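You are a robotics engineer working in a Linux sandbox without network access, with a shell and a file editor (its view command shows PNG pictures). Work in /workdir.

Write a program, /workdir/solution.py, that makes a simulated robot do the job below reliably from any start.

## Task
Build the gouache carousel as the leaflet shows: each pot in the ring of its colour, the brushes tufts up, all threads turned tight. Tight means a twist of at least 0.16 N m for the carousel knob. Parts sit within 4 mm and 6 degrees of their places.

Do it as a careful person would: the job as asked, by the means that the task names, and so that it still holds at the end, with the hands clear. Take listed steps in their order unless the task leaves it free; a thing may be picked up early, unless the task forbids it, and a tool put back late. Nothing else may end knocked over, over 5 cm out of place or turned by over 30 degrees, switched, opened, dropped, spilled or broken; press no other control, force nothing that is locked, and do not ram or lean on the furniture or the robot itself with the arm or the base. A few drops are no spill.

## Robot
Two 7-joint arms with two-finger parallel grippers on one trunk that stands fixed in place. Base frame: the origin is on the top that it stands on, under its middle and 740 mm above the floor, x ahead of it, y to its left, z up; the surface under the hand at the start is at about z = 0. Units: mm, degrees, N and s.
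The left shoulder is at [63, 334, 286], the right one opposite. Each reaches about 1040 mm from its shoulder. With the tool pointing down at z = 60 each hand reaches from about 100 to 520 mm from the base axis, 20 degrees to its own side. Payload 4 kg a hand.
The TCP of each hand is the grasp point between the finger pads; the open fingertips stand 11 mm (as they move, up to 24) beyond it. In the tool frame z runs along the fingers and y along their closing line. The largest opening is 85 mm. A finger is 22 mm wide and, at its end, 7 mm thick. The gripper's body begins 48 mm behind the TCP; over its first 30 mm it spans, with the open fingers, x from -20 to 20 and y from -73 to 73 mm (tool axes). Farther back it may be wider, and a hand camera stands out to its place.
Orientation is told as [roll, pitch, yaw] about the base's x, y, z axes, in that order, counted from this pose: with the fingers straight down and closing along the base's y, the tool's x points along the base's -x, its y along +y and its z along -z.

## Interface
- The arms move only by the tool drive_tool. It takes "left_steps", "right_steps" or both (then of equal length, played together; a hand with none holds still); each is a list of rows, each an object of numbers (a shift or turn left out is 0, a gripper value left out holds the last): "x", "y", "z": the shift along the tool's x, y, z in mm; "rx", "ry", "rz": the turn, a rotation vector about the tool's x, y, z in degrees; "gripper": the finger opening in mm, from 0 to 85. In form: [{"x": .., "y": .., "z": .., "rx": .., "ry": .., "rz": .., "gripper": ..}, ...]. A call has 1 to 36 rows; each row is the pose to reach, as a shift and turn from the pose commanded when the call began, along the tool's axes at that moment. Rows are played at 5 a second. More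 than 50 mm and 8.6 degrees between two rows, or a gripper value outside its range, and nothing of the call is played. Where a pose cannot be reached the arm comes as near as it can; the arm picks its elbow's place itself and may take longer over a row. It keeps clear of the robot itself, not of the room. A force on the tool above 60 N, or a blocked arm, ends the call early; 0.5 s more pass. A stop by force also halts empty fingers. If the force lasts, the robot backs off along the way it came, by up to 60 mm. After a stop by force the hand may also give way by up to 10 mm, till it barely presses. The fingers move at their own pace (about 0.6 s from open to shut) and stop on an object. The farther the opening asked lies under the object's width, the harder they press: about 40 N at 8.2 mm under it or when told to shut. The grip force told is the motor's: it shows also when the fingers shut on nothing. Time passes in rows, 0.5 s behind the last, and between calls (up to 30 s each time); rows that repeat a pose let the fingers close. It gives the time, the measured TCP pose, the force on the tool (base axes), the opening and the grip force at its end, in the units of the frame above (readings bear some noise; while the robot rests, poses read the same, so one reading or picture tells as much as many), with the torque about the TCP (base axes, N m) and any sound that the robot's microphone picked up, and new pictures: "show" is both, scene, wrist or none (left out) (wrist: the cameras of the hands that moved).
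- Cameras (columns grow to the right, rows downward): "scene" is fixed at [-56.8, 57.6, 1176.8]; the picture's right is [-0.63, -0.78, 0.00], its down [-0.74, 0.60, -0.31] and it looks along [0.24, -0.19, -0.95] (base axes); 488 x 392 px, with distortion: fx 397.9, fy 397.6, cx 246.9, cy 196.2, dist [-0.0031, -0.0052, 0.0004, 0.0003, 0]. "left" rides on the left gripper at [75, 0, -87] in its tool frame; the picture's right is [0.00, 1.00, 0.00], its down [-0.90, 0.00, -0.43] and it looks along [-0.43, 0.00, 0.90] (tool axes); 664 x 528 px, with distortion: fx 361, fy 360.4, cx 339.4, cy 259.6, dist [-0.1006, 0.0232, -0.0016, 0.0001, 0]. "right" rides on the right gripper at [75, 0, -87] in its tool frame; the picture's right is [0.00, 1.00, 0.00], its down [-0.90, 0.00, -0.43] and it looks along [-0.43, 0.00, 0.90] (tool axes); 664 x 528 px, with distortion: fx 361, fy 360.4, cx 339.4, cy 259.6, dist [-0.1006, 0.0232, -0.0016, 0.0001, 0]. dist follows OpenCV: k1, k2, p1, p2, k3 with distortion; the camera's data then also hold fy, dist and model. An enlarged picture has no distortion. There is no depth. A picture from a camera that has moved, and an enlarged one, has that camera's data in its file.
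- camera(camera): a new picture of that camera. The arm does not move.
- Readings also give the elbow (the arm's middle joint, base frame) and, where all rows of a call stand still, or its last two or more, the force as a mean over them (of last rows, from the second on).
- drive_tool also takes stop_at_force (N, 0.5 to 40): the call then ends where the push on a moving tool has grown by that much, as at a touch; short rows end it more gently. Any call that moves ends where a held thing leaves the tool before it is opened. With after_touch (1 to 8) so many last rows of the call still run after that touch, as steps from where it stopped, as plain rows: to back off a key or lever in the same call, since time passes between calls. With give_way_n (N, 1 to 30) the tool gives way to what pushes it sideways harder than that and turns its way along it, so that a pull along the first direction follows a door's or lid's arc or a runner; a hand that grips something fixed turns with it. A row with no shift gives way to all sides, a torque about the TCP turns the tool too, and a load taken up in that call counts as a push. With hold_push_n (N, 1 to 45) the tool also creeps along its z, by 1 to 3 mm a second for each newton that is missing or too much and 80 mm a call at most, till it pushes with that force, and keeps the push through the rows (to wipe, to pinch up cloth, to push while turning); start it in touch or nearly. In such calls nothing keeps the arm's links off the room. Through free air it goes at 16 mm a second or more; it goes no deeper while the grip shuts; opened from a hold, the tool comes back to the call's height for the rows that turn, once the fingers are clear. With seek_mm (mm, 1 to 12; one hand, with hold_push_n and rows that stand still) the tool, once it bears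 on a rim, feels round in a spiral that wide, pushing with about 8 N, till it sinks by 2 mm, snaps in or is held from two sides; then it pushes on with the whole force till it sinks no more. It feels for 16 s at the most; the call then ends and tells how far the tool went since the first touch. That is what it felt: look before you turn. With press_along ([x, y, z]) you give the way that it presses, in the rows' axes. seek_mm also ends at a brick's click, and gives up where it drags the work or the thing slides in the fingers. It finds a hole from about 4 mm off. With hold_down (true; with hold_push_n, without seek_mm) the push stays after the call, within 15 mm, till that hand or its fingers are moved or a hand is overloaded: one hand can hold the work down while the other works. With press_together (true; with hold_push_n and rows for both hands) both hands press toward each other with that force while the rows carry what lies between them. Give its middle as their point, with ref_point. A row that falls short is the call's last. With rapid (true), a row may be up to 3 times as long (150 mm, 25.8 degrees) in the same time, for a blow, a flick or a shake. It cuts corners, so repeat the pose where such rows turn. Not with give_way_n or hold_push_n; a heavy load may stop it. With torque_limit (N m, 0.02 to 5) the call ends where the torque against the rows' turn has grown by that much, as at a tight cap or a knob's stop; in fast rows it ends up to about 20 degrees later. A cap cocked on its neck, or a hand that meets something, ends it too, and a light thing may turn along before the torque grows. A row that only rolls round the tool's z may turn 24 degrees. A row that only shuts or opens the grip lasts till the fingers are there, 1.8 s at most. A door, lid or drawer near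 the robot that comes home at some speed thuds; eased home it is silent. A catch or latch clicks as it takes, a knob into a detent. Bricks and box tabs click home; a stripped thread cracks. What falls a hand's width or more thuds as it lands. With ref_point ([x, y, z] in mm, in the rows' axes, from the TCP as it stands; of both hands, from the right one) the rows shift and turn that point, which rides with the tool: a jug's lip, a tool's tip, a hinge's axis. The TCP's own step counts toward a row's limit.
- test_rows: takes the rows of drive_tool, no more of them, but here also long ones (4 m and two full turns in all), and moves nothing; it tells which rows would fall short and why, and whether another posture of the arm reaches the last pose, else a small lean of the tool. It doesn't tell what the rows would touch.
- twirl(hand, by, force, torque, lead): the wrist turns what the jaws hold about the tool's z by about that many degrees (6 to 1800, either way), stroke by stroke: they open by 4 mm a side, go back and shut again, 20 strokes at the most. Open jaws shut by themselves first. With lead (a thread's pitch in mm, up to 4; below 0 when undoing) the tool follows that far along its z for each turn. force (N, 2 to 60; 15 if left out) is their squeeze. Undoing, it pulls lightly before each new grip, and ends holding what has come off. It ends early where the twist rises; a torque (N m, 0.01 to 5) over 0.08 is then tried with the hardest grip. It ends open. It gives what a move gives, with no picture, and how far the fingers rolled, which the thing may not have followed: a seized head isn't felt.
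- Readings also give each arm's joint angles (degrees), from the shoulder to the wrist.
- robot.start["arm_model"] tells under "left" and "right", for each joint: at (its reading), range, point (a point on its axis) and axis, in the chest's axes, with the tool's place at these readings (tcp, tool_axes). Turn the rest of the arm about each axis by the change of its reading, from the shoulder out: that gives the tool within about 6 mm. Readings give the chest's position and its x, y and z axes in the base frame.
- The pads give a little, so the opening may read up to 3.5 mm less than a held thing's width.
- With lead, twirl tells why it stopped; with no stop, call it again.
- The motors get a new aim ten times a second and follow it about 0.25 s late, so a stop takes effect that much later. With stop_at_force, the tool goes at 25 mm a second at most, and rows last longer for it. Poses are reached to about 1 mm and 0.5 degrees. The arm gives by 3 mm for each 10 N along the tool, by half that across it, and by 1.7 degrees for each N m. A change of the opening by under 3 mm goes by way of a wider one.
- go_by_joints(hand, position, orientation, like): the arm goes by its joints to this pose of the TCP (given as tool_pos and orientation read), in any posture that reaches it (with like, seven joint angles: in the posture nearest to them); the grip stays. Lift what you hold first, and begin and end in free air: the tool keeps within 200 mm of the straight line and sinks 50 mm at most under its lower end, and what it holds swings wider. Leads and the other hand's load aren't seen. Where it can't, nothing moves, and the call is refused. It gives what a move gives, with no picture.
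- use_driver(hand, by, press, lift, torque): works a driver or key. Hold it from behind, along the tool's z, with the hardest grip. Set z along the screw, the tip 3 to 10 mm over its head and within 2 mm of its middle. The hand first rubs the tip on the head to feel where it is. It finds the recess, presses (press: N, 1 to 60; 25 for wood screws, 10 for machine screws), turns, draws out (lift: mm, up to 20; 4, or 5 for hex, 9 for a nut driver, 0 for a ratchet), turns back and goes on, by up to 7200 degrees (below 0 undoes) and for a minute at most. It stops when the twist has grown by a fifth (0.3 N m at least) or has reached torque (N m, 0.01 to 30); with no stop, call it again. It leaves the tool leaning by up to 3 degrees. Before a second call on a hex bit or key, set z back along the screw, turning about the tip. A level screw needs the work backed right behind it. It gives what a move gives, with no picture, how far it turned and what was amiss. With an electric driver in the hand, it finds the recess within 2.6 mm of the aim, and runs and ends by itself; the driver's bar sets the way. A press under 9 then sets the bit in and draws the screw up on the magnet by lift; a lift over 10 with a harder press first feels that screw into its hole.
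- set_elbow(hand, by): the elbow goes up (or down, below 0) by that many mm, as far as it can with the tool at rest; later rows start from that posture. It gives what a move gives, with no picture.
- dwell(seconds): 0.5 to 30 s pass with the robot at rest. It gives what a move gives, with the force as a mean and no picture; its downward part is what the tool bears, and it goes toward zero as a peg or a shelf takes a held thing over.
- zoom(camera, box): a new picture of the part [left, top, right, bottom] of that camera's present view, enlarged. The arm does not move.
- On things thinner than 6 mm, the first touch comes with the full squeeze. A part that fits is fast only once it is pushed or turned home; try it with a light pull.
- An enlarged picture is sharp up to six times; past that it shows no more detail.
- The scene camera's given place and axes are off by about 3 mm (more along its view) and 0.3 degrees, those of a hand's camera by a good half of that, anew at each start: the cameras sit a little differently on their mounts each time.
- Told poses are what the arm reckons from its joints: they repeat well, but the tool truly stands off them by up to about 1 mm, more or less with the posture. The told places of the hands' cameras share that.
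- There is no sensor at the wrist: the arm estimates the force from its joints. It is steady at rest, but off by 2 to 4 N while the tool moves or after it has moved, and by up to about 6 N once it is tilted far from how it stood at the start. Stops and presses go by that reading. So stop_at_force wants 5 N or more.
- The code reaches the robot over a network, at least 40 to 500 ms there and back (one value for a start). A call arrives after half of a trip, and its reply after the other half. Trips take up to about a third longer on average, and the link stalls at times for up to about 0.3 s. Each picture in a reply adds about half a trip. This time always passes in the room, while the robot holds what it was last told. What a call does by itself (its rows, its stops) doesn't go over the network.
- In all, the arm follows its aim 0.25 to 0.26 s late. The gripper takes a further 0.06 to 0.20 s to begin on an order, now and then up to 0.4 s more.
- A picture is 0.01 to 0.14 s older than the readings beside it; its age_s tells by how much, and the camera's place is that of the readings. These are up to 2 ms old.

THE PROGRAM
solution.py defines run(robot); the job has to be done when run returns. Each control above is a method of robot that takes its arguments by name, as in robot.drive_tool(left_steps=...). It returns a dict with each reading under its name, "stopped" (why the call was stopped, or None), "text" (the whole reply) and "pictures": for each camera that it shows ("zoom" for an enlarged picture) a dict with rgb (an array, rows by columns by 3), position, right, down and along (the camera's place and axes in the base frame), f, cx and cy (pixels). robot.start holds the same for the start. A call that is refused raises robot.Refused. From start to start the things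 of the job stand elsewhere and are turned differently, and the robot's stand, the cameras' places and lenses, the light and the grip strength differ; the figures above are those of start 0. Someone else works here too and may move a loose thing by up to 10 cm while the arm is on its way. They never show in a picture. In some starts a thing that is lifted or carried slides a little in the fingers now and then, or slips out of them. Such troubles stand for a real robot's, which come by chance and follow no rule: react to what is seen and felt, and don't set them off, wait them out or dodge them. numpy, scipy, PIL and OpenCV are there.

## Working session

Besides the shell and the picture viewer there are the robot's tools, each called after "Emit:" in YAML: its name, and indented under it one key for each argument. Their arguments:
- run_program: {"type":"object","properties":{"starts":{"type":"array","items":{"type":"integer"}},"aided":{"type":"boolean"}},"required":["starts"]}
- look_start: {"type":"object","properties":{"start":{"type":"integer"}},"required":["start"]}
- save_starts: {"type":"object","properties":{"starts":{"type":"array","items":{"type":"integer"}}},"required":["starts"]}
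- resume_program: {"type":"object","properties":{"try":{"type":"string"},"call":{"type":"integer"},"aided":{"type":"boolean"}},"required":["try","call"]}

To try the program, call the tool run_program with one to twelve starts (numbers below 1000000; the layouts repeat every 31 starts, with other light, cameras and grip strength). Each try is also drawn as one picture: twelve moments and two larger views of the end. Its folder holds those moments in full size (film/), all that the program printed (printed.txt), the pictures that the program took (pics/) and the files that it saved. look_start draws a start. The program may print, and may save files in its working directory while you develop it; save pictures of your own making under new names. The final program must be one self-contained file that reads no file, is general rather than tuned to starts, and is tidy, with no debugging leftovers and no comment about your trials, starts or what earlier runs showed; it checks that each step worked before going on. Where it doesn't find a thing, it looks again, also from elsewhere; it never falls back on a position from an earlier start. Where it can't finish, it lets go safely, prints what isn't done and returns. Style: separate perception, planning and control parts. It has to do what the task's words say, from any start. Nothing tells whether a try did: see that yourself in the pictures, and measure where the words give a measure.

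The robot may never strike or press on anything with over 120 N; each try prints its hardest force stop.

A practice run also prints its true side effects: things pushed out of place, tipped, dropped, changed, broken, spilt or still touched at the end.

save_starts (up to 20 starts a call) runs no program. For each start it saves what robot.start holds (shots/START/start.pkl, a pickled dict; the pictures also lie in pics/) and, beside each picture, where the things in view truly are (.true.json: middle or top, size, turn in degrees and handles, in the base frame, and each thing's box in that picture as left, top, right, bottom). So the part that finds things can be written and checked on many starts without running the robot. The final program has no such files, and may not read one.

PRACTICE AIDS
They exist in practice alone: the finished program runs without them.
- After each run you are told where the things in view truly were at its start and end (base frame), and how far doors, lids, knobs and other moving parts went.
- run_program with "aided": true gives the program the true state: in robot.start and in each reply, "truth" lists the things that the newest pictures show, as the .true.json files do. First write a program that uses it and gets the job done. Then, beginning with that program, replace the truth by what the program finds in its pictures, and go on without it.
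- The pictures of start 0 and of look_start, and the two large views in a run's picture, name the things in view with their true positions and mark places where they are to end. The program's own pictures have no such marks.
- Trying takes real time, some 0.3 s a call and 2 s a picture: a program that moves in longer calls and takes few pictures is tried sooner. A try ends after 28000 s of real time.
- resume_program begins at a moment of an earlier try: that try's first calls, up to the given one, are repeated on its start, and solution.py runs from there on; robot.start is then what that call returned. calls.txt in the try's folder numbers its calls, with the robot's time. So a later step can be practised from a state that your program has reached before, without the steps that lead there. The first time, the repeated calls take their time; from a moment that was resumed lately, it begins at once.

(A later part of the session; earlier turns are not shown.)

Emit:
run_program:
  starts: [12,7,1,15]
  aided: true

```text
start 12: the program ran to its end; ended at 1293 s after 451 calls; force stops 0; side effects: none; picture: runs/014_start12/film.png
truly, at the start (base frame, mm): bearing ring middle [192.0, 143.0, 5.0], turned 16.0 degrees; paint wheel middle [451.0, 264.0, 25.0], turned 174.0 degrees; small lemon gouache pot middle [464.0, -444.0, 20.0], turned -73.0 degrees; small gold gouache pot middle [131.0, -264.0, 20.0], turned -168.0 degrees; small orange gouache pot middle [479.0, -72.0, 20.0], turned -145.0 degrees; small scarlet gouache pot middle [23.0, -228.0, 20.0], turned -121.0 degrees; small rose gouache pot middle [72.0, -112.0, 20.0], turned 77.0 degrees; small violet gouache pot middle [316.0, -191.0, 20.0], turned -120.0 degrees;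 small cobalt gouache pot middle [349.0, -399.0, 20.0], turned 116.0 degrees; small turquoise gouache pot middle [461.0, -194.0, 20.0], turned 146.0 degrees; small green gouache pot middle [238.0, -271.0, 20.0], turned 144.0 degrees; small umber gouache pot middle [148.0, -180.0, 20.0], turned -180.0 degrees; small black gouache pot middle [152.0, -61.0, 20.0], turned -50.0 degrees; small white gouache pot middle [247.0, -369.0, 20.0], turned 49.0 degrees; rinsing cup middle [313.0, -289.0, 20.0], turned 58.0 degrees; rinsing cup middle [485.0, -363.0, 20.0], turned 73.0 degrees
truly, at the end (base frame, mm): paint wheel middle [335.0, -15.0, 49.0], turned 5.0 degrees; small lemon gouache pot middle [326.0, 91.0, 50.0], turned -2.0 degrees; small gold gouache pot middle [381.0, 81.0, 50.0], turned -166.0 degrees; small orange gouache pot middle [422.0, 45.0, 50.0], turned -144.0 degrees; small scarlet gouache pot middle [441.0, -6.0, 50.0], turned -121.0 degrees; small rose gouache pot middle [431.0, -60.0, 50.0], turned 96.0 degrees; small violet gouache pot middle [396.0, -101.0, 50.0], turned -121.0 degrees; small cobalt gouache pot middle [345.0, -120.0, 50.0], turned 160.0 degrees; small turquoise gouache pot middle [291.0, -110.0, 50.0], turned 167.0 degrees; small green gouache pot middle [248.0, -77.0, 50.0], turned 123.0 degrees; small umber gouache pot middle [230.0, -25.0, 50.0], turned -159.0 degrees; small black gouache pot middle [239.0, 30.0, 50.0], turned -69.0 degrees; small white gouache pot middle [274.0, 71.0, 50.0], turned 122.0 degrees; rinsing cup middle [381.0, -41.0, 50.0], turned 92.0 degrees; rinsing cup middle [296.0, -49.0, 50.0], turned 123.0 degrees; gouache brush middle [188.0, 333.0, 17.0], turned 3.0 degrees
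[63] Trouble: the wheel is not where it was
[108] Trouble: the right hand stopped short: None
[154] Trouble: the rinsing cup is not where it was
[443] Trouble: the carousel was not seen clearly
[443] Trouble: there is no place to put the brush down
[443] Trouble: there is no place to put the brush down
[443] Trouble: there is no place to put the brush down
[443] Trouble: there is no place to put the brush down
[443] Trouble: there is no place to put the brush down
[443] Trouble: there is no place to put the brush down
[443] Trouble: there is no place to put the brush down
[443] Trouble: there is no place to put the brush down
[443] Trouble: there is no place to put the brush down
[443] Going on without the brush: a step failed again and again
[443] Trouble: there is no place to put the brush down
[443] Trouble: there is no place to put the brush down
[443] Trouble: there is no place to put the brush down
[443] Trouble: there is no place to put the brush down
[443] Trouble: there is no place to put the brush down
[443] Trouble: there is no place to put the brush down
[443] Trouble: there is no place to put the brush down
[443] Trouble: there is no place to put the brush down
[443] Trouble: there is no place to put the brush down
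[443] Trouble: there is no place to put the brush down
[443] Giving up: a step failed again and again
[443] Trouble: there is no place to put the brush down
[443] Trouble: there is no place to put the brush down
[443] Trouble: there is no place to put the brush down
[443] Trouble: there is no place to put the brush down
[443] Trouble: there is no place to put the brush down
[443] Trouble: there is no place to put the brush down
[443] Trouble: there is no place to put the brush down
[443] Trouble: there is no place to put the brush down
[443] Trouble: there is no place to put the brush down
[443] Trouble: there is no place to put the brush down
[451] Not done: the brush is not in its place; the brush is not in its place; the brush is not in its place
calls 451 t 1293.2 cpu 94

start 7: the program ran to its end; ended at 1155 s after 544 calls; force stops 0; side effects: none; picture: runs/014_start7/film.png
truly, at the start (base frame, mm): bearing ring middle [149.0, 244.0, 5.0], turned -60.0 degrees; paint wheel middle [514.0, 427.0, 25.0], turned -144.0 degrees; small lemon gouache pot middle [399.0, -133.0, 20.0], turned 77.0 degrees; small gold gouache pot middle [137.0, -216.0, 20.0], turned 107.0 degrees; small orange gouache pot middle [278.0, -116.0, 20.0], turned -77.0 degrees; small scarlet gouache pot middle [222.0, 159.0, 20.0], turned -179.0 degrees; small rose gouache pot middle [447.0, -80.0, 20.0], turned -177.0 degrees; small violet gouache pot middle [175.0, -88.0, 20.0], turned -85.0 degrees; small cobalt gouache pot middle [200.0, 82.0, 20.0], turned -8.0 degrees; small turquoise gouache pot middle [227.0, -364.0, 20.0], turned -110.0 degrees; small green gouache pot middle [354.0, -222.0, 20.0], turned 131.0 degrees; small umber gouache pot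 middle [444.0, 12.0, 20.0], turned -98.0 degrees; small black gouache pot middle [70.0, -203.0, 20.0], turned 112.0 degrees; small white gouache pot middle [322.0, -25.0, 20.0], turned 172.0 degrees; rinsing cup middle [260.0, -229.0, 20.0], turned -7.0 degrees; rinsing cup middle [502.0, -335.0, 20.0], turned 25.0 degrees
truly, at the end (base frame, mm): paint wheel middle [335.0, 86.0, 49.0], turned 2.0 degrees; small lemon gouache pot middle [332.0, 191.0, 50.0], turned 104.0 degrees; small gold gouache pot middle [385.0, 180.0, 50.0], turned 110.0 degrees; small orange gouache pot middle [426.0, 142.0, 50.0], turned -69.0 degrees; small scarlet gouache pot middle [441.0, 89.0, 50.0], turned 149.0 degrees; small rose gouache pot middle [428.0, 36.0, 50.0], turned -169.0 degrees; small violet gouache pot middle [392.0, -4.0, 50.0], turned -50.0 degrees; small cobalt gouache pot middle [339.0, -21.0, 50.0], turned -30.0 degrees; small turquoise gouache pot middle [286.0, -8.0, 50.0], turned -91.0 degrees; small green gouache pot middle [246.0, 30.0, 50.0], turned -175.0 degrees; small umber gouache pot middle [230.0, 83.0, 50.0], turned -61.0 degrees; small black gouache pot middle [241.0, 135.0, 50.0], turned 92.0 degrees; small white gouache pot middle [279.0, 175.0, 50.0], turned -169.0 degrees; rinsing cup middle [379.0, 58.0, 50.0], turned 21.0 degrees; rinsing cup middle [294.0, 55.0, 50.0], turned 82.0 degrees; gouache brush middle [297.0, 131.0, 119.0], turned -147.0 degrees
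calls 544 t 1154.9 cpu 67

start 1: the program ran to its end; ended at 1274 s after 505 calls; force stops 0; side effects: none; picture: runs/014_start1/film.png
truly, at the start (base frame, mm): bearing ring middle [119.0, -125.0, 5.0], turned 27.0 degrees; paint wheel middle [506.0, 201.0, 25.0], turned 101.0 degrees; small lemon gouache pot middle [326.0, -353.0, 20.0], turned 109.0 degrees; small gold gouache pot middle [262.0, -332.0, 20.0], turned 107.0 degrees; small orange gouache pot middle [472.0, -154.0, 20.0], turned -11.0 degrees; small scarlet gouache pot middle [339.0, -548.0, 20.0], turned 51.0 degrees; small rose gouache pot middle [329.0, -233.0, 20.0], turned -151.0 degrees; small violet gouache pot middle [126.0, -485.0, 20.0], turned -4.0 degrees; small cobalt gouache pot middle [201.0, -513.0, 20.0], turned -94.0 degrees; small turquoise gouache pot middle [315.0, -459.0, 20.0], turned -4.0 degrees; small green gouache pot middle [159.0, -409.0, 20.0], turned -107.0 degrees; small umber gouache pot middle [166.0, -229.0, 20.0], turned 135.0 degrees; small black gouache pot middle [452.0, -211.0, 20.0], turned -180.0 degrees; small white gouache pot middle [255.0, -263.0, 20.0], turned -48.0 degrees; rinsing cup middle [493.0, -16.0, 20.0], turned -78.0 degrees; rinsing cup middle [497.0, -449.0, 20.0], turned -5.0 degrees
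truly, at the end (base frame, mm): paint wheel middle [338.0, -116.0, 49.0], turned 0.0 degrees; small lemon gouache pot middle [338.0, -11.0, 50.0], turned 130.0 degrees; small gold gouache pot middle [391.0, -24.0, 50.0], turned 128.0 degrees; small orange gouache pot middle [430.0, -63.0, 50.0], turned 8.0 degrees; small scarlet gouache pot middle [444.0, -116.0, 50.0], turned 122.0 degrees; small rose gouache pot middle [430.0, -169.0, 50.0], turned -151.0 degrees; small violet gouache pot middle [391.0, -207.0, 50.0], turned 76.0 degrees; small cobalt gouache pot middle [339.0, -221.0, 50.0], turned -23.0 degrees; small turquoise gouache pot middle [286.0, -207.0, 50.0], turned 59.0 degrees; small green gouache pot middle [247.0, -168.0, 50.0], turned 3.0 degrees; small umber gouache pot middle [233.0, -116.0, 50.0], turned 135.0 degrees; small black gouache pot middle [247.0, -63.0, 50.0], turned 142.0 degrees; small white gouache pot middle [284.0, -23.0, 50.0], turned 3.0 degrees; rinsing cup middle [380.0, -146.0, 50.0], turned -97.0 degrees; rinsing cup middle [296.0, -145.0, 50.0], turned 66.0 degrees; gouache brush middle [338.0, -57.0, 119.0], turned 129.0 degrees
[131] Trouble: the left hand stopped short: None
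[496] Trouble: the carousel was not seen clearly
[498] Trouble: there is no place to put the brush down
[498] Trouble: there is no place to put the brush down
[498] Trouble: there is no place to put the brush down
[498] Trouble: there is no place to put the brush down
[498] Trouble: there is no place to put the brush down
[498] Trouble: there is no place to put the brush down
[498] Trouble: there is no place to put the brush down
[498] Trouble: there is no place to put the brush down
[498] Trouble: there is no place to put the brush down
[498] Going on without the brush: a step failed again and again
[498] Trouble: there is no place to put the brush down
[498] Trouble: there is no place to put the brush down
[498] Trouble: there is no place to put the brush down
[498] Trouble: there is no place to put the brush down
[498] Trouble: there is no place to put the brush down
[498] Trouble: there is no place to put the brush down
[498] Trouble: there is no place to put the brush down
[498] Trouble: there is no place to put the brush down
[498] Trouble: there is no place to put the brush down
[498] Trouble: there is no place to put the brush down
[498] Giving up: a step failed again and again
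[498] Trouble: there is no place to put the brush down
[498] Trouble: there is no place to put the brush down
[498] Trouble: there is no place to put the brush down
[498] Trouble: there is no place to put the brush down
[498] Trouble: there is no place to put the brush down
[498] Trouble: there is no place to put the brush down
[498] Trouble: there is no place to put the brush down
[498] Trouble: there is no place to put the brush down
[498] Trouble: there is no place to put the brush down
[498] Trouble: there is no place to put the brush down
[499] Trouble: there is no place to put the brush down
[499] Trouble: there is no place to put the brush down
[499] Trouble: there is no place to put the brush down
[499] Trouble: there is no place to put the brush down
[499] Trouble: there is no place to put the brush down
[499] Trouble: there is no place to put the brush down
[499] Trouble: there is no place to put the brush down
[499] Trouble: there is no place to put the brush down
[499] Trouble: there is no place to put the brush down
[499] Trouble: there is no place to put the brush down
[505] Not done: the brush is not in its place
calls 505 t 1273.5 cpu 62

start 15: the program ran to its end; ended at 1175 s after 503 calls; force stops 0; side effects: none; picture: runs/014_start15/film.png
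truly, at the start (base frame, mm): bearing ring middle [409.0, 222.0, 5.0], turned 94.0 degrees; paint wheel middle [520.0, 471.0, 25.0], turned 23.0 degrees; small lemon gouache pot middle [427.0, -35.0, 20.0], turned 146.0 degrees; small gold gouache pot middle [457.0, -225.0, 20.0], turned 100.0 degrees; small orange gouache pot middle [264.0, -208.0, 20.0], turned 122.0 degrees; small scarlet gouache pot middle [340.0, -129.0, 20.0], turned -156.0 degrees; small rose gouache pot middle [159.0, 31.0, 20.0], turned -22.0 degrees; small violet gouache pot middle [208.0, -339.0, 20.0], turned -77.0 degrees; small cobalt gouache pot middle [324.0, -237.0, 20.0], turned -105.0 degrees; small green gouache pot middle [15.0, -88.0, 20.0], turned -74.0 degrees; small umber gouache pot middle [353.0, -342.0, 20.0], turned 106.0 degrees; small black gouache pot middle [302.0, -71.0, 20.0], turned -100.0 degrees; small white gouache pot middle [85.0, -107.0, 20.0], turned -151.0 degrees; rinsing cup middle [451.0, -129.0, 20.0], turned -116.0 degrees; rinsing cup middle [455.0, -361.0, 20.0], turned -105.0 degrees; gouache brush middle [169.0, 365.0, 16.0], turned -13.0 degrees
truly, at the end (base frame, mm): paint wheel middle [335.0, 85.0, 49.0], turned -1.0 degrees; small lemon gouache pot middle [337.0, 191.0, 50.0], turned 162.0 degrees; small gold gouache pot middle [390.0, 176.0, 50.0], turned 160.0 degrees; small orange gouache pot middle [428.0, 137.0, 50.0], turned 159.0 degrees; small scarlet gouache pot middle [442.0, 84.0, 50.0], turned -127.0 degrees; small rose gouache pot middle [426.0, 31.0, 50.0], turned -72.0 degrees; small violet gouache pot middle [387.0, -8.0, 50.0], turned -47.0 degrees; small cobalt gouache pot middle [334.0, -21.0, 50.0], turned -96.0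 degrees; small turquoise gouache pot middle [281.0, -5.0, 50.0], turned -109.0 degrees; small green gouache pot middle [243.0, 34.0, 50.0], turned -14.0 degrees; small umber gouache pot middle [230.0, 86.0, 50.0], turned 176.0 degrees; small black gouache pot middle [244.0, 140.0, 50.0], turned -103.0 degrees; small white gouache pot middle [284.0, 177.0, 50.0], turned -100.0 degrees; rinsing cup middle [378.0, 54.0, 50.0], turned -108.0 degrees; rinsing cup middle [292.0, 57.0, 50.0], turned -46.0 degrees; gouache brush middle [170.0, 365.0, 16.0], turned -13.0 degrees
[89] Trouble: the wheel is not where it was
[444] Trouble: the brush is not where it was
[481] Trouble: there is no room for the fingers round the brush
[495] Trouble: the carousel was not seen clearly
[496] Trouble: there is no place to put the brush down
[496] Trouble: there is no place to put the brush down
[496] Trouble: there is no place to put the brush down
[496] Trouble: there is no place to put the brush down
[496] Trouble: there is no place to put the brush down
[496] Trouble: there is no place to put the brush down
[496] Trouble: there is no place to put the brush down
[496] Trouble: there is no place to put the brush down
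[496] Going on without the brush: a step failed again and again
[496] Trouble: there is no place to put the brush down
[496] Trouble: there is no place to put the brush down
[496] Trouble: there is no place to put the brush down
[496] Trouble: there is no place to put the brush down
[496] Trouble: there is no place to put the brush down
[496] Trouble: there is no place to put the brush down
[496] Trouble: there is no place to put the brush down
[496] Trouble: there is no place to put the brush down
[496] Trouble: there is no place to put the brush down
[496] Trouble: there is no place to put the brush down
[496] Giving up: a step failed again and again
[496] Trouble: there is no place to put the brush down
[496] Trouble: there is no place to put the brush down
[496] Trouble: there is no place to put the brush down
[496] Trouble: there is no place to put the brush down
[496] Trouble: there is no place to put the brush down
[496] Trouble: there is no place to put the brush down
[496] Trouble: there is no place to put the brush down
[496] Trouble: there is no place to put the brush down
[496] Trouble: there is no place to put the brush down
[496] Trouble: there is no place to put the brush down
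[503] Not done: the brush is not in its place; the brush is not in its place
calls 503 t 1175.2 cpu 100
```

```bash
cd /workdir && L=runs/014_start12/log.txt; grep -n "^\[\(5[5-9]\|6[0-9]\|7[0-9]\) " $L | cut -c1-260 | head -50; echo; grep "^\[\(10[2-9]\|11[0-2]\) " $L | cut -c1-260
```

```text
64:[55 164s] drive l 1x{} show=wrist -> [336.7, -18.0, 122.1] e[-0.1 -0.1  0.2][-0.   0.2  0. ] F [0.6, 0.3, 0.7] w 52.8 42.3   
65:[55 164s]    fit_in_hand sup 0.85 d [ 0.   -0.02 -0.05] rot [ 0.01 -0.03 -0.  ] hold [ 0.89 -0.13 24.43]
66:[55 164s]    track base [334.53 -14.9   -0.18] 
67:[56 165s] drive l 2x{'x': 2.3, 'y': -0.2, 'z': 8.9, 'rx': 0.1, 'ry': 0.1} -> [337.6, -17.9, 112.6] e[ 0.3  0.2 -0.1][ 0.1 -0.2 -0. ] F [-0.3, -0.4, 1.0] w 52.8 41.7   
68:[57 173s] drive l 35x{'x': 14.0, 'y': 0.9, 'z': 67.3, 'rx': -0.3, 'ry': -0.2} stop_at_force=6.0 -> [336.9, -18.2, 44.0] e[ 0.3  0.3 -0. ][ 0.2 -0.  -0.1] F [-0.6, 1.2, 0.5] w 52.8 42.7   
69:[58 175s] drive l 2x{'gripper': 61.0} -> [336.9, -18.3, 44.2] e[0.3 0.2 0.2][ 0.2 -0.  -0.1] F [-1.1, -0.1, 1.2] w 61.2 0.0   
70:[59 177s] drive l 8x{'x': -21.0, 'y': 0.2, 'z': -97.8} -> [336.6, -18.0, 144.2] e[-0.1  0.2  0.2][ 0.2 -0.  -0.1] F [-0.9, 0.8, 1.4] w 61.2 0.0   
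71:[60 178s] drive l 1x{} show=wrist -> [336.6, -18.0, 144.0] e[-0.1  0.2 -0. ][ 0.2 -0.  -0.1] F [-1.4, 1.2, 0.5] w 61.2 0.1   
72:[60 178s]    track base [334.56 -14.64  -0.02] 
73:[60 178s]    looks_seated bearing ring True sup 0.98 d [-0.19 -0.05 -0.96]
74:[60 178s]    choose cost 16 lean 0/0 opening 53.0
75:[60 178s] ## The left hand takes the wheel to: on the bearing
76:[61 180s] drive l 2x{'gripper': 53.0} -> [336.6, -18.1, 144.1] e[-0.1  0.1  0.1][ 0.2 -0.  -0.1] F [-1.0, 1.5, 0.1] w 53.2 0.1   
77:[62 184s] go_by l -> [453.4, 263.3, 153.6] e[-0.   0.2 -0.3][-0.1  0.1  0.1] F [-0.4, 0.2, 2.4] w 53.2 0.1   
78:[63 185s] drive l 1x{} show=wrist -> [453.4, 263.1, 153.6] e[-0.  -0.  -0.3][-0.1  0.1  0. ] F [-0.4, 0.5, 1.9] w 53.2 0.1   
79:[63 185s]    lose wheel [453.4  263.11  25.  ] refine
80:[63 185s] ## Trouble: the wheel is not where it was
81:[64 187s] drive l 2x{'gripper': 85.0} -> [453.4, 263.1, 153.6] e[-0.  -0.  -0.3][-0.1  0.1  0. ] F [-0.6, 0.8, 1.4] w 85.2 0.2   
82:[65 189s] go_by l -> [412.4, 237.5, 237.5] e[ 0.2 -0.1  0.5][ 0.  -0.1 -0. ] F [0.0, 2.1, -0.1] w 85.2 0.1   
83:[66 190s] drive l 1x{} show=wrist -> [412.5, 237.5, 237.4] e[ 0.3 -0.1  0.4][-0.   0.   0.1] F [-0.8, 0.7, 0.1] w 85.2 0.0   
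84:[67 192s] go_by l -> [422.1, 232.7, 217.1] e[-0.1 -0.2  0.1][0.1 0.  0.1] F [0.4, 0.4, 1.5] w 85.2 0.2   
85:[68 193s] drive l 1x{} show=wrist -> [422.2, 232.9, 217.3] e[-0.  -0.   0.3][-0.   0.   0.1] F [-0.2, -0.5, 0.9] w 85.2 0.0   
86:[68 193s]    recognise wheel n1 at [470.01 250.31  19.98] -> mid [450.43 263.84  24.74] axis [0. 0. 1.] merit 1.33 lead 1.11 truth [('paint wheel', [451.0, 264.0, 25.0])]
87:[69 200s] go_by l -> [503.6, 356.0, 198.4] e[-0.   0.   0.3][ 0.2 -0.1  0. ] F [-2.3, 0.9, 1.6] w 85.2 0.0  cpu3.7 
88:[70 202s] drive l 1x{} show=wrist -> [503.4, 355.9, 198.3] e[-0.2 -0.1  0.2][ 0.3 -0.2 -0.1] F [-2.2, 0.8, 1.8] w 85.2 0.1   
89:[70 202s]    recognise wheel n2 at [450.43 263.84  24.74] -> mid [450.52 263.76  25.24] axis [0. 0. 1.] merit 1.20 lead 1.15 truth [('paint wheel', [451.0, 264.0, 25.0])]
90:[71 213s] go_by l -> [369.0, 332.3, 198.6] e[-0.   0.2 -0. ][-0.2  0.  -0.1] F [-2.0, -0.3, 1.4] w 85.2 0.1  cpu7.0 
91:[72 214s] drive l 1x{} show=wrist -> [369.2, 332.1, 198.6] e[ 0.2 -0.  -0. ][-0.2  0.  -0.2] F [-1.4, -0.3, 0.1] w 85.2 0.0   
92:[72 214s]    recognise wheel n3 at [450.52 263.76  25.24] -> mid [450.54 263.78  25.28] axis [-0.  0.  1.] merit 1.18 lead 1.11 truth [('paint wheel', [451.0, 264.0, 25.0])]
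93:[72 214s]    choose cost 29 lean 0/0 opening 53.0
94:[72 214s] ## The left hand takes the wheel to: on the bearing
95:[73 224s] drive l 2x{'gripper': 53.0} -> [369.2, 332.1, 198.6] e[ 0.2 -0.  -0. ][-0.2  0.  -0.2] F [-2.5, 0.4, 0.6] w 53.2 0.0  cpu8.6 
96:[74 228s] go_by l -> [450.6, 263.9, 153.9] e[ 0.1  0.1 -0. ][ 0.   0.  -0.2] F [-1.3, -0.2, 0.9] w 53.2 0.1   
97:[75 229s] drive l 1x{} show=wrist -> [450.8, 263.7, 153.9] e[ 0.3 -0.1 -0. ][ 0.   0.  -0.2] F [-1.2, 0.0, 1.7] w 53.2 0.0   
98:[75 229s]    refine [450.61 263.53   0.  ] truth [[451.0, 264.0, 25.0]] mid [450.61 263.53  25.  ]
99:[76 232s] drive l 4x{'x': -0.1, 'y': -0.2, 'z': 69.0, 'rz': -0.2} -> [450.3, 263.2, 85.1] e[-0.  -0.4  0.2][0.  0.  0.2] F [-0.1, 0.1, 1.2] w 53.2 0.1   
100:[77 233s] drive l 1x{} show=wrist -> [450.3, 263.3, 85.1] e[-0.  -0.3  0.2][0.  0.  0.2] F [-0.7, -0.1, 1.4] w 53.2 0.0   
101:[77 233s]    refine [450.29 263.62   0.  ] truth [[451.0, 264.0, 25.0]] mid [450.29 263.62  25.  ]
102:[78 236s] drive l 9x{'x': 0.3, 'y': 0.1, 'z': 36.2, 'rz': 0.3} stop_at_force=6.0 -> [450.3, 263.6, 48.1] e[-0.  -0.3 -0.6][-0.   0.1  0. ] F [-0.8, 0.0, 0.8] w 53.2 0.1   
103:[79 238s] drive l 3x{'gripper': 30.0} -> [450.3, 263.6, 48.2] e[-0.  -0.3 -0.5][ 0.   0.  -0.1] F [-1.3, 0.9, 1.7] w 39.5 38.3   
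104:[79 238s]    lose wheel [450.29 263.62  25.  ] pick

[102 295s] drive r 1x{} show=wrist -> [334.3, -14.9, 167.3] e[-0.1  0.1 -0.3][ 0.   0.1 -0.2] F [-0.1, 0.9, -1.4] w 37.5 34.7   
[102 295s]    fit_in_hand sup 0.47 d [ 0.29 -0.15  1.06] rot [ 0.    2.16 -0.  ] hold [ 0.61 -0.15 39.76]
[102 295s]    track base [333.56 -14.48   0.17] wheel yaw 4.16 axis [-0.02 -0.03]
[103 297s] drive r 3x{'x': 1.8, 'y': -0.2, 'z': 29.3, 'rx': -0.1, 'ry': -2.3, 'rz': -0.2} -> [333.2, -13.9, 137.9] e[-0.1 -0.2 -0.4][ 0.1 -0.1  0. ] F [0.5, 0.8, -0.8] w 37.5 34.8   
[104 298s] drive r 1x{} show=wrist -> [333.3, -14.0, 138.3] e[-0.  -0.3 -0. ][ 0.1 -0.1  0. ] F [-0.1, -0.2, -1.7] w 37.5 35.6   
[104 298s]    fit_in_hand sup 0.55 d [-1.22  0.02  0.34] rot [ 0.01 -1.55 -0.  ] hold [-0.6  -0.13 40.1 ]
[104 298s]    track base [333.71 -14.81   0.17] wheel yaw 4.22 axis [-0.1   0.02]
[105 300s] drive r 2x{'x': 0.6, 'z': 8.9, 'rx': 0.2, 'ry': 1.6, 'rz': 0.2} -> [333.7, -13.6, 129.6] e[ 0.4 -0.2  0.2][-0.2  0.   0.2] F [0.6, -0.5, -0.8] w 37.5 34.7   
[106 302s] drive r 9x{'x': 0.4, 'y': -0.4, 'z': 15.3, 'rx': -0.2, 'ry': 0.2, 'rz': 0.2} stop_at_force=6.0 -> [334.0, -13.9, 121.2] e[0. 0. 0.][0. 0. 0.] F [0.2, -0.6, 0.9] w 37.5 35.0 stopped in row 6 (right hand): the force on the tool changed by as much as w
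[106 302s] TEXT right joints allow a turn about the tool's z of: [310.0, -170.0] | stopped in row 6 (right hand): the force on the tool changed by as much as was asked; the commanded pose now lies on the row's line, as far along as the tool got
[107 370s] twirl r by=1800.0 force=20.0 torque=0.25 lead=1.25 -> [334.5, -14.7, 119.2] e[0. 0. 0.][0. 0. 0.] F [-0.5, 0.0, 0.0] w 56.5 0.1   
[107 370s] TEXT fingers rolled: 1010.0 | strokes: 6
[108 372s] drive r 11x{'x': 1.1, 'y': 1.2, 'z': 4.9, 'rx': 0.4, 'ry': -0.4, 'rz': 69.7} -> [334.4, -16.2, 117.3] e[ 1.2 -2.5  3.1][ 0.2  0.1 41.9] F [0.0, -0.6, -0.6] w 56.5 0.1   
[108 372s] ## Trouble: the right hand stopped short: None
[109 374s] drive r 4x{'x': -0.4, 'z': -35.0} -> [334.5, -16.0, 152.2] e[ 1.3 -2.4  3. ][ 0.2  0.1 41.9] F [1.4, 1.5, -2.8] w 56.5 0.0   
[110 379s] go_by l -> [561.9, 195.0, 329.8] e[ 0.1  0.5 -0.2][-0.2  0.1 -0.2] F [-1.8, 0.6, 0.9] w 46.8 0.0  cpu3.7 
[111 382s] go_by r -> [418.7, -106.7, 119.5] e[ 0.1  0.2 -0.1][-0.1  0.2 -0.1] F [-1.0, -0.7, -0.4] w 56.5 0.1   
[112 385s] go_by r -> [479.6, -159.5, 155.3] e[ 0.4 -0.2 -0.2][ 0.1 -0.   0.2] F [0.2, -0.7, -3.6] w 56.5 0.0   
```

```bash
cd /workdir && for s in 12 7 1 15; do L=runs/014_start$s/log.txt; echo == $s; grep -h "twist\|knob resists" $L | cut -c1-200 | tail -3; grep "looks_seated" $L | awk '{print}' | grep False | cut -c1-140; grep "recognise" $L | cut -c1-230; done
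```

```text
== 12
[125 600s] TEXT fingers rolled: 2.0 | strokes: 2 | stopped: the twist at the wrist rose to the torque asked for
[129 610s]    twist 0.320
[131 613s] ## The knob resists with 0.32 N m and is down tight
[68 193s]    recognise wheel n1 at [470.01 250.31  19.98] -> mid [450.43 263.84  24.74] axis [0. 0. 1.] merit 1.33 lead 1.11 truth [('paint wheel', [451.0, 264.0, 25.0])]
[70 202s]    recognise wheel n2 at [450.43 263.84  24.74] -> mid [450.52 263.76  25.24] axis [0. 0. 1.] merit 1.20 lead 1.15 truth [('paint wheel', [451.0, 264.0, 25.0])]
[72 214s]    recognise wheel n3 at [450.52 263.76  25.24] -> mid [450.54 263.78  25.28] axis [-0.  0.  1.] merit 1.18 lead 1.11 truth [('paint wheel', [451.0, 264.0, 25.0])]
[161 683s]    recognise rinsing cup n1 at [ 412.79 -296.94   19.03] -> mid [ 419.19 -303.66   19.81] axis [-0.04 -0.03  1.  ] merit 1.75 lead 0.19 truth [('rinsing cup', [419.0, -304.0, 20.0])]
[164 691s]    recognise rinsing cup n2 at [ 419.19 -303.66   19.81] -> mid [ 418.84 -303.76   19.87] axis [-0.   -0.01  1.  ] merit 1.52 lead 0.15 truth [('rinsing cup', [419.0, -304.0, 20.0])]
[167 701s]    recognise rinsing cup n3 at [ 418.84 -303.76   19.87] -> mid [ 418.79 -303.74   19.92] axis [-0.   -0.01  1.  ] merit 1.36 lead 0.23 truth [('rinsing cup', [419.0, -304.0, 20.0])]
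== 7
[169 515s] TEXT fingers rolled: 431.0 | strokes: 5 | stopped: the twist at the wrist rose to the torque asked for
[173 524s]    twist 0.248
[175 527s] ## The knob resists with 0.25 N m and is down tight
[534 1127s]    looks_seated brush False sup 0.22 d [0.59 0.45 1.55]
[539 1142s]    looks_seated brush False sup 0.00 d [0. 0. 0.]
== 1
[142 560s] TEXT fingers rolled: 584.0 | strokes: 6 | stopped: the twist at the wrist rose to the torque asked for
[146 569s]    twist 0.221
[148 572s] ## The knob resists with 0.22 N m and is down tight
== 15
[148 521s] TEXT fingers rolled: 2.0 | strokes: 2 | stopped: the twist at the wrist rose to the torque asked for
[152 526s]    twist 0.281
[154 528s] ## The knob resists with 0.28 N m and is down tight
[94 214s]    recognise wheel n1 at [666.33 467.19  18.  ] -> mid [579.72 478.26  31.29] axis [-0.   -0.08  1.  ] merit 0.77 lead 0.66 truth [('paint wheel', [580.0, 480.0, 25.0])]
[96 222s]    recognise wheel n2 at [579.72 478.26  31.29] -> mid [580.59 479.46  24.82] axis [ 0. -0.  1.] merit 1.20 lead 1.13 truth [('paint wheel', [580.0, 480.0, 25.0])]
[99 235s]    recognise wheel n3 at [580.59 479.46  24.82] -> mid [580.45 479.43  24.73] axis [ 0. -0.  1.] merit 1.22 lead 1.17 truth [('paint wheel', [580.0, 480.0, 25.0])]
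[451 1034s]    recognise brush n1 at [228.36 280.88   8.26] -> mid [242.81 349.13  14.7 ] axis [ 0.22  0.98 -0.01] merit 1.53 lead 0.59 truth []
[454 1041s]    recognise brush n2 at [242.81 349.13  14.7 ] -> mid [242.77 348.54  15.76] axis [0.22 0.98 0.  ] merit 1.45 lead 0.55 truth []
[456 1046s]    recognise brush n3 at [242.77 348.54  15.76] -> mid [243.12 348.    16.55] axis [ 0.22  0.98 -0.  ] merit 1.29 lead 0.42 truth []
```

```bash
cd /workdir && grep "^\[\(11[3-9]\|12[0-9]\|13[01]\) " runs/014_start12/log.txt | cut -c1-250; echo; grep "^\[\(12[89]\|13[0-9]\|14[0-8]\) " runs/014_start1/log.txt | grep -v "track\|fit_in" | cut -c1-250; echo;  grep -A8 "twirl" runs/014_start7/log.txt runs/014_start15/log.txt -h | cut -c1-250
```

```text
[113 389s] go_by r -> [546.1, -276.5, 428.3] e[-0.4  0.  -0. ][0.1 0.  0. ] F [0.1, -0.7, -3.8] w 56.5 0.1   
[114 396s] go_by r -> [333.7, -14.8, 168.0] e[-0.   0.  -0.3][-0.2  0.2 -0. ] F [-0.5, 0.1, -1.8] w 56.5 0.2   
[115 397s] drive r 1x{} show=wrist -> [333.9, -14.9, 167.9] e[ 0.2 -0.1 -0.4][-0.2  0.2 -0.1] F [-0.9, 0.4, -2.1] w 56.5 0.1   
[116 401s] drive r 12x{'x': 0.3, 'y': 0.2, 'z': 54.6, 'rx': -0.3, 'ry': 0.1, 'rz': -0.1} stop_at_force=6.0 -> [333.1, -14.5, 113.6] e[-0.6 -0.  -0.2][-0.1 -0.  -0.2] F [0.3, -0.1, -0.9] w 56.5 0.1   
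[117 442s] twirl r by=-360.0 force=20.0 torque=0.25 lead=-1.25 -> [334.2, -15.1, 115.8] e[0. 0. 0.][0. 0. 0.] F [-0.2, 0.4, -1.9] w 54.8 0.0   
[117 442s] TEXT fingers rolled: -360.0 | strokes: 4
[118 511s] twirl r by=1800.0 force=20.0 torque=0.25 lead=1.25 -> [334.6, -14.7, 113.1] e[0. 0. 0.][0. 0. 0.] F [-1.1, -0.1, -3.4] w 54.8 0.0   
[118 511s] TEXT fingers rolled: 1010.0 | strokes: 6
[119 514s] drive r 11x{'x': 0.9, 'z': -0.2, 'rx': 0.8, 'ry': 0.5, 'rz': 69.6} -> [334.1, -15.9, 113.6] e[ 0.4 -1.1  0.3][ 0.3 -0.5 41.7] F [-0.7, -1.1, -3.3] w 54.8 0.1   
[120 568s] twirl r by=1800.0 force=20.0 torque=0.25 lead=1.25 -> [334.5, -14.5, 112.1] e[0. 0. 0.][0. 0. 0.] F [-1.3, -0.6, -1.7] w 55.2 0.1 the twist at the wrist rose to the torque asked for  
[120 568s] TEXT fingers rolled: 482.0 | strokes: 5 | stopped: the twist at the wrist rose to the torque asked for
[121 573s] drive r 23x{'x': 0.3, 'y': 0.8, 'z': -1.2, 'rx': 0.8, 'ry': 0.8, 'rz': 149.2} -> [333.9, -17.0, 112.9] e[ 0.2 -2.2 -0.4][ 0.2 -0.3 41.7] F [-0.8, 1.5, -0.5] w 55.2 0.1   
[122 575s] drive r 3x{} -> [334.9, -14.6, 113.8] e[1.2 0.2 0.5][ 0.5 -0.7 41.8] F [3.0, 5.6, -1.6] w 37.5 42.8   
[123 576s] drive r 3x{'rz': 2.0} -> [334.8, -15.1, 114.0] e[ 1.1 -0.3  0.7][ 0.6 -0.8 43.5] F [3.8, 12.7, -0.9] w 37.5 43.0   
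[124 579s] drive r 2x{'gripper': 55.2} -> [335.0, -14.8, 113.8] e[1.3 0.  0.5][ 0.6 -0.8 43.5] F [0.3, -0.7, -0.4] w 55.2 0.0   
[124 579s]    twist 0.154
[125 600s] twirl r by=1800.0 force=20.0 torque=0.25 lead=1.25 -> [335.4, -15.4, 114.4] e[0. 0. 0.][0. 0. 0.] F [-0.9, -1.3, -1.6] w 55.2 0.0 the twist at the wrist rose to the torque asked for  
[125 600s] TEXT fingers rolled: 2.0 | strokes: 2 | stopped: the twist at the wrist rose to the torque asked for
[126 605s] drive r 22x{'x': -1.8, 'y': 0.1, 'z': 1.1, 'rx': -0.4, 'ry': -0.4, 'rz': -141.1} -> [333.9, -14.6, 113.9] e[0.2 0.2 0.6][ 0.1  0.  -0.2] F [-0.2, -0.6, -3.0] w 55.2 0.0   
[127 607s] drive r 3x{} -> [334.3, -14.4, 113.9] e[0.6 0.4 0.6][ 0.1 -0.  -0.3] F [0.1, -1.8, -1.4] w 38.0 42.6   
[128 608s] drive r 3x{'rz': 2.0} -> [334.3, -14.4, 113.9] e[0.6 0.4 0.6][ 0.1 -0.   0.3] F [3.2, 0.0, -3.3] w 38.0 42.7   
[129 610s] drive r 2x{'gripper': 55.2} -> [333.9, -14.9, 113.4] e[ 0.2 -0.1  0.1][ 0.1 -0.  -0.2] F [-0.8, -0.4, -1.9] w 55.2 0.0   
[129 610s]    twist 0.320
[130 612s] drive r 4x{'x': 0.3, 'z': -54.9, 'rx': 0.1, 'ry': -0.1, 'rz': -2.2} -> [333.8, -14.5, 168.0] e[ 0.2  0.1 -0.2][ 0.1  0.3 -0.4] F [-1.2, -0.9, -2.8] w 55.2 0.0   
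[131 613s] drive r 1x{} show=wrist -> [333.1, -14.7, 168.3] e[-0.5 -0.1  0.1][ 0.1  0.3 -0.3] F [-0.3, -0.1, -3.1] w 55.2 0.1   
[131 613s]    track base [333.45 -14.79   0.23] wheel yaw 3.92 axis [-0.05  0.02]
[131 613s]    looks_seated knob True sup 0.75 d [0.33 0.09 0.23]
[131 613s] ## The knob resists with 0.32 N m and is down tight
[131 613s]    choose cost 6 lean 0/0 opening 55.0
[131 613s] ## The left hand takes the rinsing cup to: cup ring 1

[128 289s] drive l 2x{'x': 1.3, 'y': -0.1, 'z': 8.4, 'rx': -0.2, 'ry': -1.6, 'rz': -0.2} -> [336.0, -116.6, 130.6] e[ 0.1 -0.   0.3][ 0.2 -0.1 -0.2] F [-0.4, -0.3, -0.5] w 37.9 30.1   
[129 292s] drive l 9x{'x': 0.9, 'y': -0.3, 'z': 15.4, 'rx': -0.2, 'ry': 0.2, 'rz': -0.2} stop_at_force=6.0 -> [335.7, -116.5, 121.7] e[0. 0. 0.][0. 0. 0.] F [-0.7, -0.7, 0.2] w 37.9 30.2 stopped in row 8 (left hand): the force on the tool changed by 
[129 292s] TEXT left joints allow a turn about the tool's z of: [210.0, -220.0] | stopped in row 8 (left hand): the force on the tool changed by as much as was asked; the commanded pose now lies on the row's line, as far along as the tool got
[130 358s] twirl l by=1800.0 force=20.0 torque=0.25 lead=1.25 -> [335.5, -115.7, 120.9] e[0. 0. 0.][0. 0. 0.] F [0.0, -0.7, -0.2] w 56.4 0.0   
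[130 358s] TEXT fingers rolled: 910.0 | strokes: 6
[131 360s] drive l 26x{'x': -1.3, 'y': 0.6, 'z': 5.7, 'rx': 0.1, 'ry': 0.5, 'rz': 169.9} -> [335.6, -115.4, 119.1] e[-0.7  1.1  3.9][  3.1  -5.4 134.8] F [-0.1, -0.9, -0.4] w 56.4 0.1   
[131 360s] ## Trouble: the left hand stopped short: None
[132 362s] drive l 4x{'x': 1.1, 'z': -35.0} -> [336.0, -115.1, 154.0] e[-1.7  3.8  3.9][  3.   -5.7 134.8] F [-0.4, -1.8, -0.4] w 56.4 0.1   
[133 363s] drive r 2x{'gripper': 56.0} -> [294.4, -463.9, 330.0] e[-0.1 -0.1  0. ][ 0.  -0.1  0.1] F [0.8, -0.1, 0.3] w 56.8 0.1   
[134 369s] go_by l -> [383.8, -8.0, 211.3] e[-0.   0.3  0.2][0.1 0.  0.1] F [0.4, -0.5, -0.3] w 56.4 0.0   
[135 374s] go_by l -> [509.6, 69.2, 450.2] e[0.2 0.1 0.1][0.  0.2 0. ] F [-0.9, -1.8, -0.2] w 56.4 0.1   
[136 378s] go_by r -> [335.6, -115.7, 167.9] e[ 0.1 -0.5 -0.3][0.1 0.1 0. ] F [1.2, -1.0, 1.2] w 56.8 0.1   
[137 380s] drive r 1x{} show=wrist -> [335.7, -115.6, 168.3] e[ 0.2 -0.4  0.1][0.1 0.  0. ] F [1.9, -0.6, -0.8] w 56.8 0.1   
[138 383s] drive r 13x{'x': 0.4, 'y': -0.1, 'z': 55.1, 'ry': -0.1} stop_at_force=6.0 -> [335.3, -114.7, 113.3] e[0.1 0.2 0.3][0.2 0.2 0. ] F [-0.2, 0.6, 2.2] w 56.4 0.2   
[139 424s] twirl r by=-360.0 force=20.0 torque=0.25 lead=-1.25 -> [334.2, -114.8, 115.9] e[0. 0. 0.][0. 0. 0.] F [0.1, 0.8, -0.4] w 55.2 0.1   
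[139 424s] TEXT fingers rolled: -360.0 | strokes: 4
[140 491s] twirl r by=1800.0 force=20.0 torque=0.25 lead=1.25 -> [334.1, -115.1, 113.1] e[0. 0. 0.][0. 0. 0.] F [-0.1, -0.8, -0.6] w 55.2 0.0   
[140 491s] TEXT fingers rolled: 1020.0 | strokes: 6
[141 494s] drive r 10x{'x': -1.3, 'y': 0.2, 'z': -0.1, 'rx': -0.2, 'ry': -0.8, 'rz': 60.0} -> [334.3, -116.7, 113.4] e[-1.2 -1.5  0.2][ 0.6 -0.1 28.1] F [0.7, -0.8, 1.4] w 55.2 0.1   
[142 560s] twirl r by=1800.0 force=20.0 torque=0.25 lead=1.25 -> [336.8, -116.1, 106.8] e[0. 0. 0.][0. 0. 0.] F [-0.1, 1.0, 0.6] w 56.0 0.1 the twist at the wrist rose to the torque asked for  
[142 560s] TEXT fingers rolled: 584.0 | strokes: 6 | stopped: the twist at the wrist rose to the torque asked for
[143 565s] drive r 22x{'x': -1.7, 'y': -0.1, 'z': -6.4, 'rx': -0.7, 'ry': -0.5, 'rz': -142.4} -> [335.7, -115.2, 113.3] e[ 0.2 -0.   0.1][-0.2 -0.1  0.3] F [-0.8, -3.1, 1.1] w 56.0 0.1   
[144 567s] drive r 3x{} -> [336.4, -114.9, 113.5] e[0.9 0.3 0.3][-0.2 -0.2  0.2] F [2.3, -0.7, -1.4] w 37.9 33.6   
[145 568s] drive r 3x{'rz': 2.0} -> [336.4, -114.9, 113.5] e[0.9 0.3 0.3][-0.2 -0.2  0.8] F [3.4, -0.7, 0.1] w 37.9 33.7   
[146 569s] drive r 2x{'gripper': 56.0} -> [335.4, -115.6, 113.4] e[-0.1 -0.4  0.2][-0.2 -0.2  0.3] F [1.1, -1.0, 1.5] w 56.4 0.1   
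[146 569s]    twist 0.221
[147 571s] drive r 4x{'x': 0.2, 'y': 0.3, 'z': -54.8, 'rx': 0.1, 'ry': 0.2, 'rz': -1.7} -> [336.2, -115.5, 168.1] e[ 0.5 -0.6  0.2][ 0.2 -0.1 -0. ] F [0.7, -0.1, 0.0] w 56.4 0.0   
[148 572s] drive r 1x{} show=wrist -> [336.2, -115.5, 167.9] e[ 0.5 -0.6 -0. ][ 0.1 -0.1 -0. ] F [0.3, 0.7, 0.0] w 56.4 0.0   
[148 572s]    looks_seated knob True sup 0.70 d [-0.04  0.11 -0.4 ]
[148 572s] ## The knob resists with 0.22 N m and is down tight
[148 572s]    choose cost 8 lean 0/0 opening 55.0
[148 572s] ## The left hand takes the rinsing cup to: cup ring 1

[165 398s] twirl r by=1800.0 force=20.0 torque=0.25 lead=1.25 -> [334.3, 85.6, 121.2] e[0. 0. 0.][0. 0. 0.] F [-0.7, 1.0, -3.2] w 55.1 0.0   
[165 398s] TEXT fingers rolled: 1000.0 | strokes: 6
[166 400s] drive r 13x{'x': 0.1, 'y': 1.8, 'z': 5.5, 'rx': -0.1, 'rz': 79.3} -> [334.4, 85.8, 118.8] e[ 1.  -1.2  3.2][-0.7  1.2 54.3] F [-1.0, 1.0, -3.0] w 55.1 0.1   
[167 460s] twirl r by=1800.0 force=20.0 torque=0.25 lead=1.25 -> [335.4, 85.6, 117.5] e[0. 0. 0.][0. 0. 0.] F [-1.0, 2.8, -1.9] w 55.1 0.0   
[167 460s] TEXT fingers rolled: 700.0 | strokes: 5
[168 462s] drive r 12x{'x': 1.3, 'y': 2.1, 'z': 1.8, 'rx': 0.8, 'ry': -0.3, 'rz': 73.7} -> [334.8, 86.0, 116.6] e[ 1.4 -1.   1. ][-0.3  0.8 53.6] F [-1.9, 0.6, -2.4] w 55.1 0.1   
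[169 515s] twirl r by=1800.0 force=20.0 torque=0.25 lead=1.25 -> [334.7, 85.9, 117.0] e[0. 0. 0.][0. 0. 0.] F [-0.6, 1.3, -1.0] w 55.1 0.0 the twist at the wrist rose to the torque asked for  
[169 515s] TEXT fingers rolled: 431.0 | strokes: 5 | stopped: the twist at the wrist rose to the torque asked for
[170 521s] drive r 24x{'x': -1.7, 'y': -0.4, 'z': 1.3, 'ry': 0.6, 'rz': -158.1} -> [332.8, 86.6, 115.9] e[-0.6 -0.4  0.3][-0.  -0.2  0. ] F [-1.2, 1.5, -2.6] w 55.1 0.1   
[171 522s] drive r 3x{} -> [333.2, 86.9, 116.2] e[-0.2 -0.1  0.6][ 0.  -0.2 -0.1] F [-1.2, 1.7, -2.4] w 37.4 41.7   
[172 523s] drive r 3x{'rz': 2.0} -> [333.2, 87.0, 116.2] e[-0.2 -0.   0.6][-0.1 -0.1  0.3] F [-1.0, 0.9, -2.9] w 37.4 42.0   
[173 524s] drive r 2x{'gripper': 55.1} -> [333.2, 87.0, 116.2] e[-0.2 -0.   0.6][-0.1 -0.1 -0.2] F [-1.7, 1.2, -3.0] w 55.1 0.1   
[173 524s]    twist 0.248
[174 526s] drive r 4x{'x': -1.6, 'y': 0.3, 'z': -54.4, 'rx': 0.1, 'ry': 0.1, 'rz': -2.2} -> [334.0, 86.9, 170.4] e[ 0.3 -0.1  0.4][ 0.1  0.1 -0.3] F [-1.5, 1.4, -2.0] w 55.1 0.2   
[175 527s] drive r 1x{} show=wrist -> [334.0, 86.8, 170.0] e[ 0.3 -0.2 -0. ][ 0.1  0.1 -0.3] F [-1.4, 1.1, -1.7] w 55.1 0.0   
--
[139 384s] twirl r by=1800.0 force=20.0 torque=0.25 lead=1.25 -> [334.8, 85.4, 119.0] e[0. 0. 0.][0. 0. 0.] F [0.4, -0.1, 0.9] w 56.4 0.1   
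[139 384s] TEXT fingers rolled: 1000.0 | strokes: 6
[140 386s] drive r 13x{'y': 0.9, 'z': 4.3, 'rx': 0.4, 'ry': -0.6, 'rz': 79.9} -> [334.1, 85.2, 118.0] e[-0.2 -1.   3.3][ 0.2  0.4 53.5] F [-1.1, 0.9, 0.9] w 56.4 0.0   
[141 445s] twirl r by=1800.0 force=20.0 torque=0.25 lead=1.25 -> [334.9, 85.3, 115.7] e[0. 0. 0.][0. 0. 0.] F [0.2, 0.6, 0.0] w 55.6 0.1   
[141 445s] TEXT fingers rolled: 700.0 | strokes: 5
[142 447s] drive r 12x{'x': 0.2, 'y': 1.0, 'z': 1.0, 'rx': 0.8, 'ry': -0.9, 'rz': 73.7} -> [334.6, 85.0, 115.2] e[ 0.3 -1.2  0.5][ 0.1  0.2 53.4] F [-0.3, -0.2, -0.4] w 55.6 0.1   
[143 499s] twirl r by=1800.0 force=20.0 torque=0.25 lead=1.25 -> [334.4, 85.0, 114.1] e[0. 0. 0.][0. 0. 0.] F [-0.7, -0.3, 1.1] w 56.4 0.1 the twist at the wrist rose to the torque asked for  
[143 499s] TEXT fingers rolled: 430.0 | strokes: 5 | stopped: the twist at the wrist rose to the torque asked for
[144 505s] drive r 25x{'x': -0.7, 'y': -1.0, 'z': -0.6, 'rx': -0.9, 'ry': -1.0, 'rz': -162.8} -> [334.6, 86.2, 114.8] e[ 0.3 -0.   0.1][-0.   0.1 -0. ] F [-1.1, 0.1, 1.4] w 56.4 0.1   
[145 507s] drive r 3x{} -> [334.3, 86.0, 115.0] e[-0.  -0.2  0.3][-0.2  0.1 -0. ] F [-3.0, -2.0, 2.0] w 37.6 30.2   
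[146 508s] drive r 3x{'rz': 2.0} -> [334.3, 86.0, 115.0] e[-0.  -0.2  0.3][-0.2  0.1  0.5] F [-2.5, -2.5, 2.0] w 37.6 30.4   
[147 509s] drive r 2x{'gripper': 56.4} -> [334.7, 86.9, 114.8] e[0.4 0.7 0.1][-0.2  0.1 -0. ] F [-1.2, -0.1, 1.5] w 56.4 0.1   
[147 509s]    twist 0.171
[148 521s] twirl r by=1800.0 force=20.0 torque=0.25 lead=1.25 -> [334.4, 85.7, 115.0] e[0. 0. 0.][0. 0. 0.] F [0.3, 0.9, 1.2] w 55.6 0.0 the twist at the wrist rose to the torque asked for  
[148 521s] TEXT fingers rolled: 2.0 | strokes: 2 | stopped: the twist at the wrist rose to the torque asked for
[149 522s] drive r 2x{'x': 0.5, 'y': 0.2, 'z': 0.3, 'rx': -0.3, 'ry': -0.1, 'rz': -5.9} -> [334.3, 85.9, 115.2] e[-0.  -0.3  0.5][-0.   0.3 -0.1] F [-0.3, 1.0, 2.0] w 55.6 0.1   
[150 524s] drive r 3x{} -> [334.2, 85.9, 115.3] e[-0.1 -0.3  0.6][-0.1  0.2 -0.1] F [-0.6, 0.4, 2.4] w 37.6 30.7   
[151 525s] drive r 3x{'rz': 2.0} -> [334.3, 85.9, 115.3] e[-0.  -0.3  0.6][-0.   0.3  0.4] F [0.0, 0.7, 2.1] w 37.6 30.8   
[152 526s] drive r 2x{'gripper': 55.6} -> [334.2, 85.9, 115.3] e[-0.1 -0.3  0.6][-0.   0.3 -0.1] F [-0.6, 0.7, 2.2] w 55.6 0.0   
[152 526s]    twist 0.281
[153 527s] drive r 4x{'x': -0.2, 'y': 0.1, 'z': -54.4, 'rx': -0.2, 'ry': -0.1, 'rz': -2.1} -> [334.0, 86.6, 169.3] e[-0.2  0.1  0.2][-0.1  0.2 -0.1] F [0.3, 0.4, -0.6] w 55.6 0.1   
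[154 528s] drive r 1x{} show=wrist -> [334.0, 86.6, 168.9] e[-0.2  0.1 -0.2][-0.2  0.2 -0.2] F [0.3, 0.6, -0.3] w 55.6 0.0   
```

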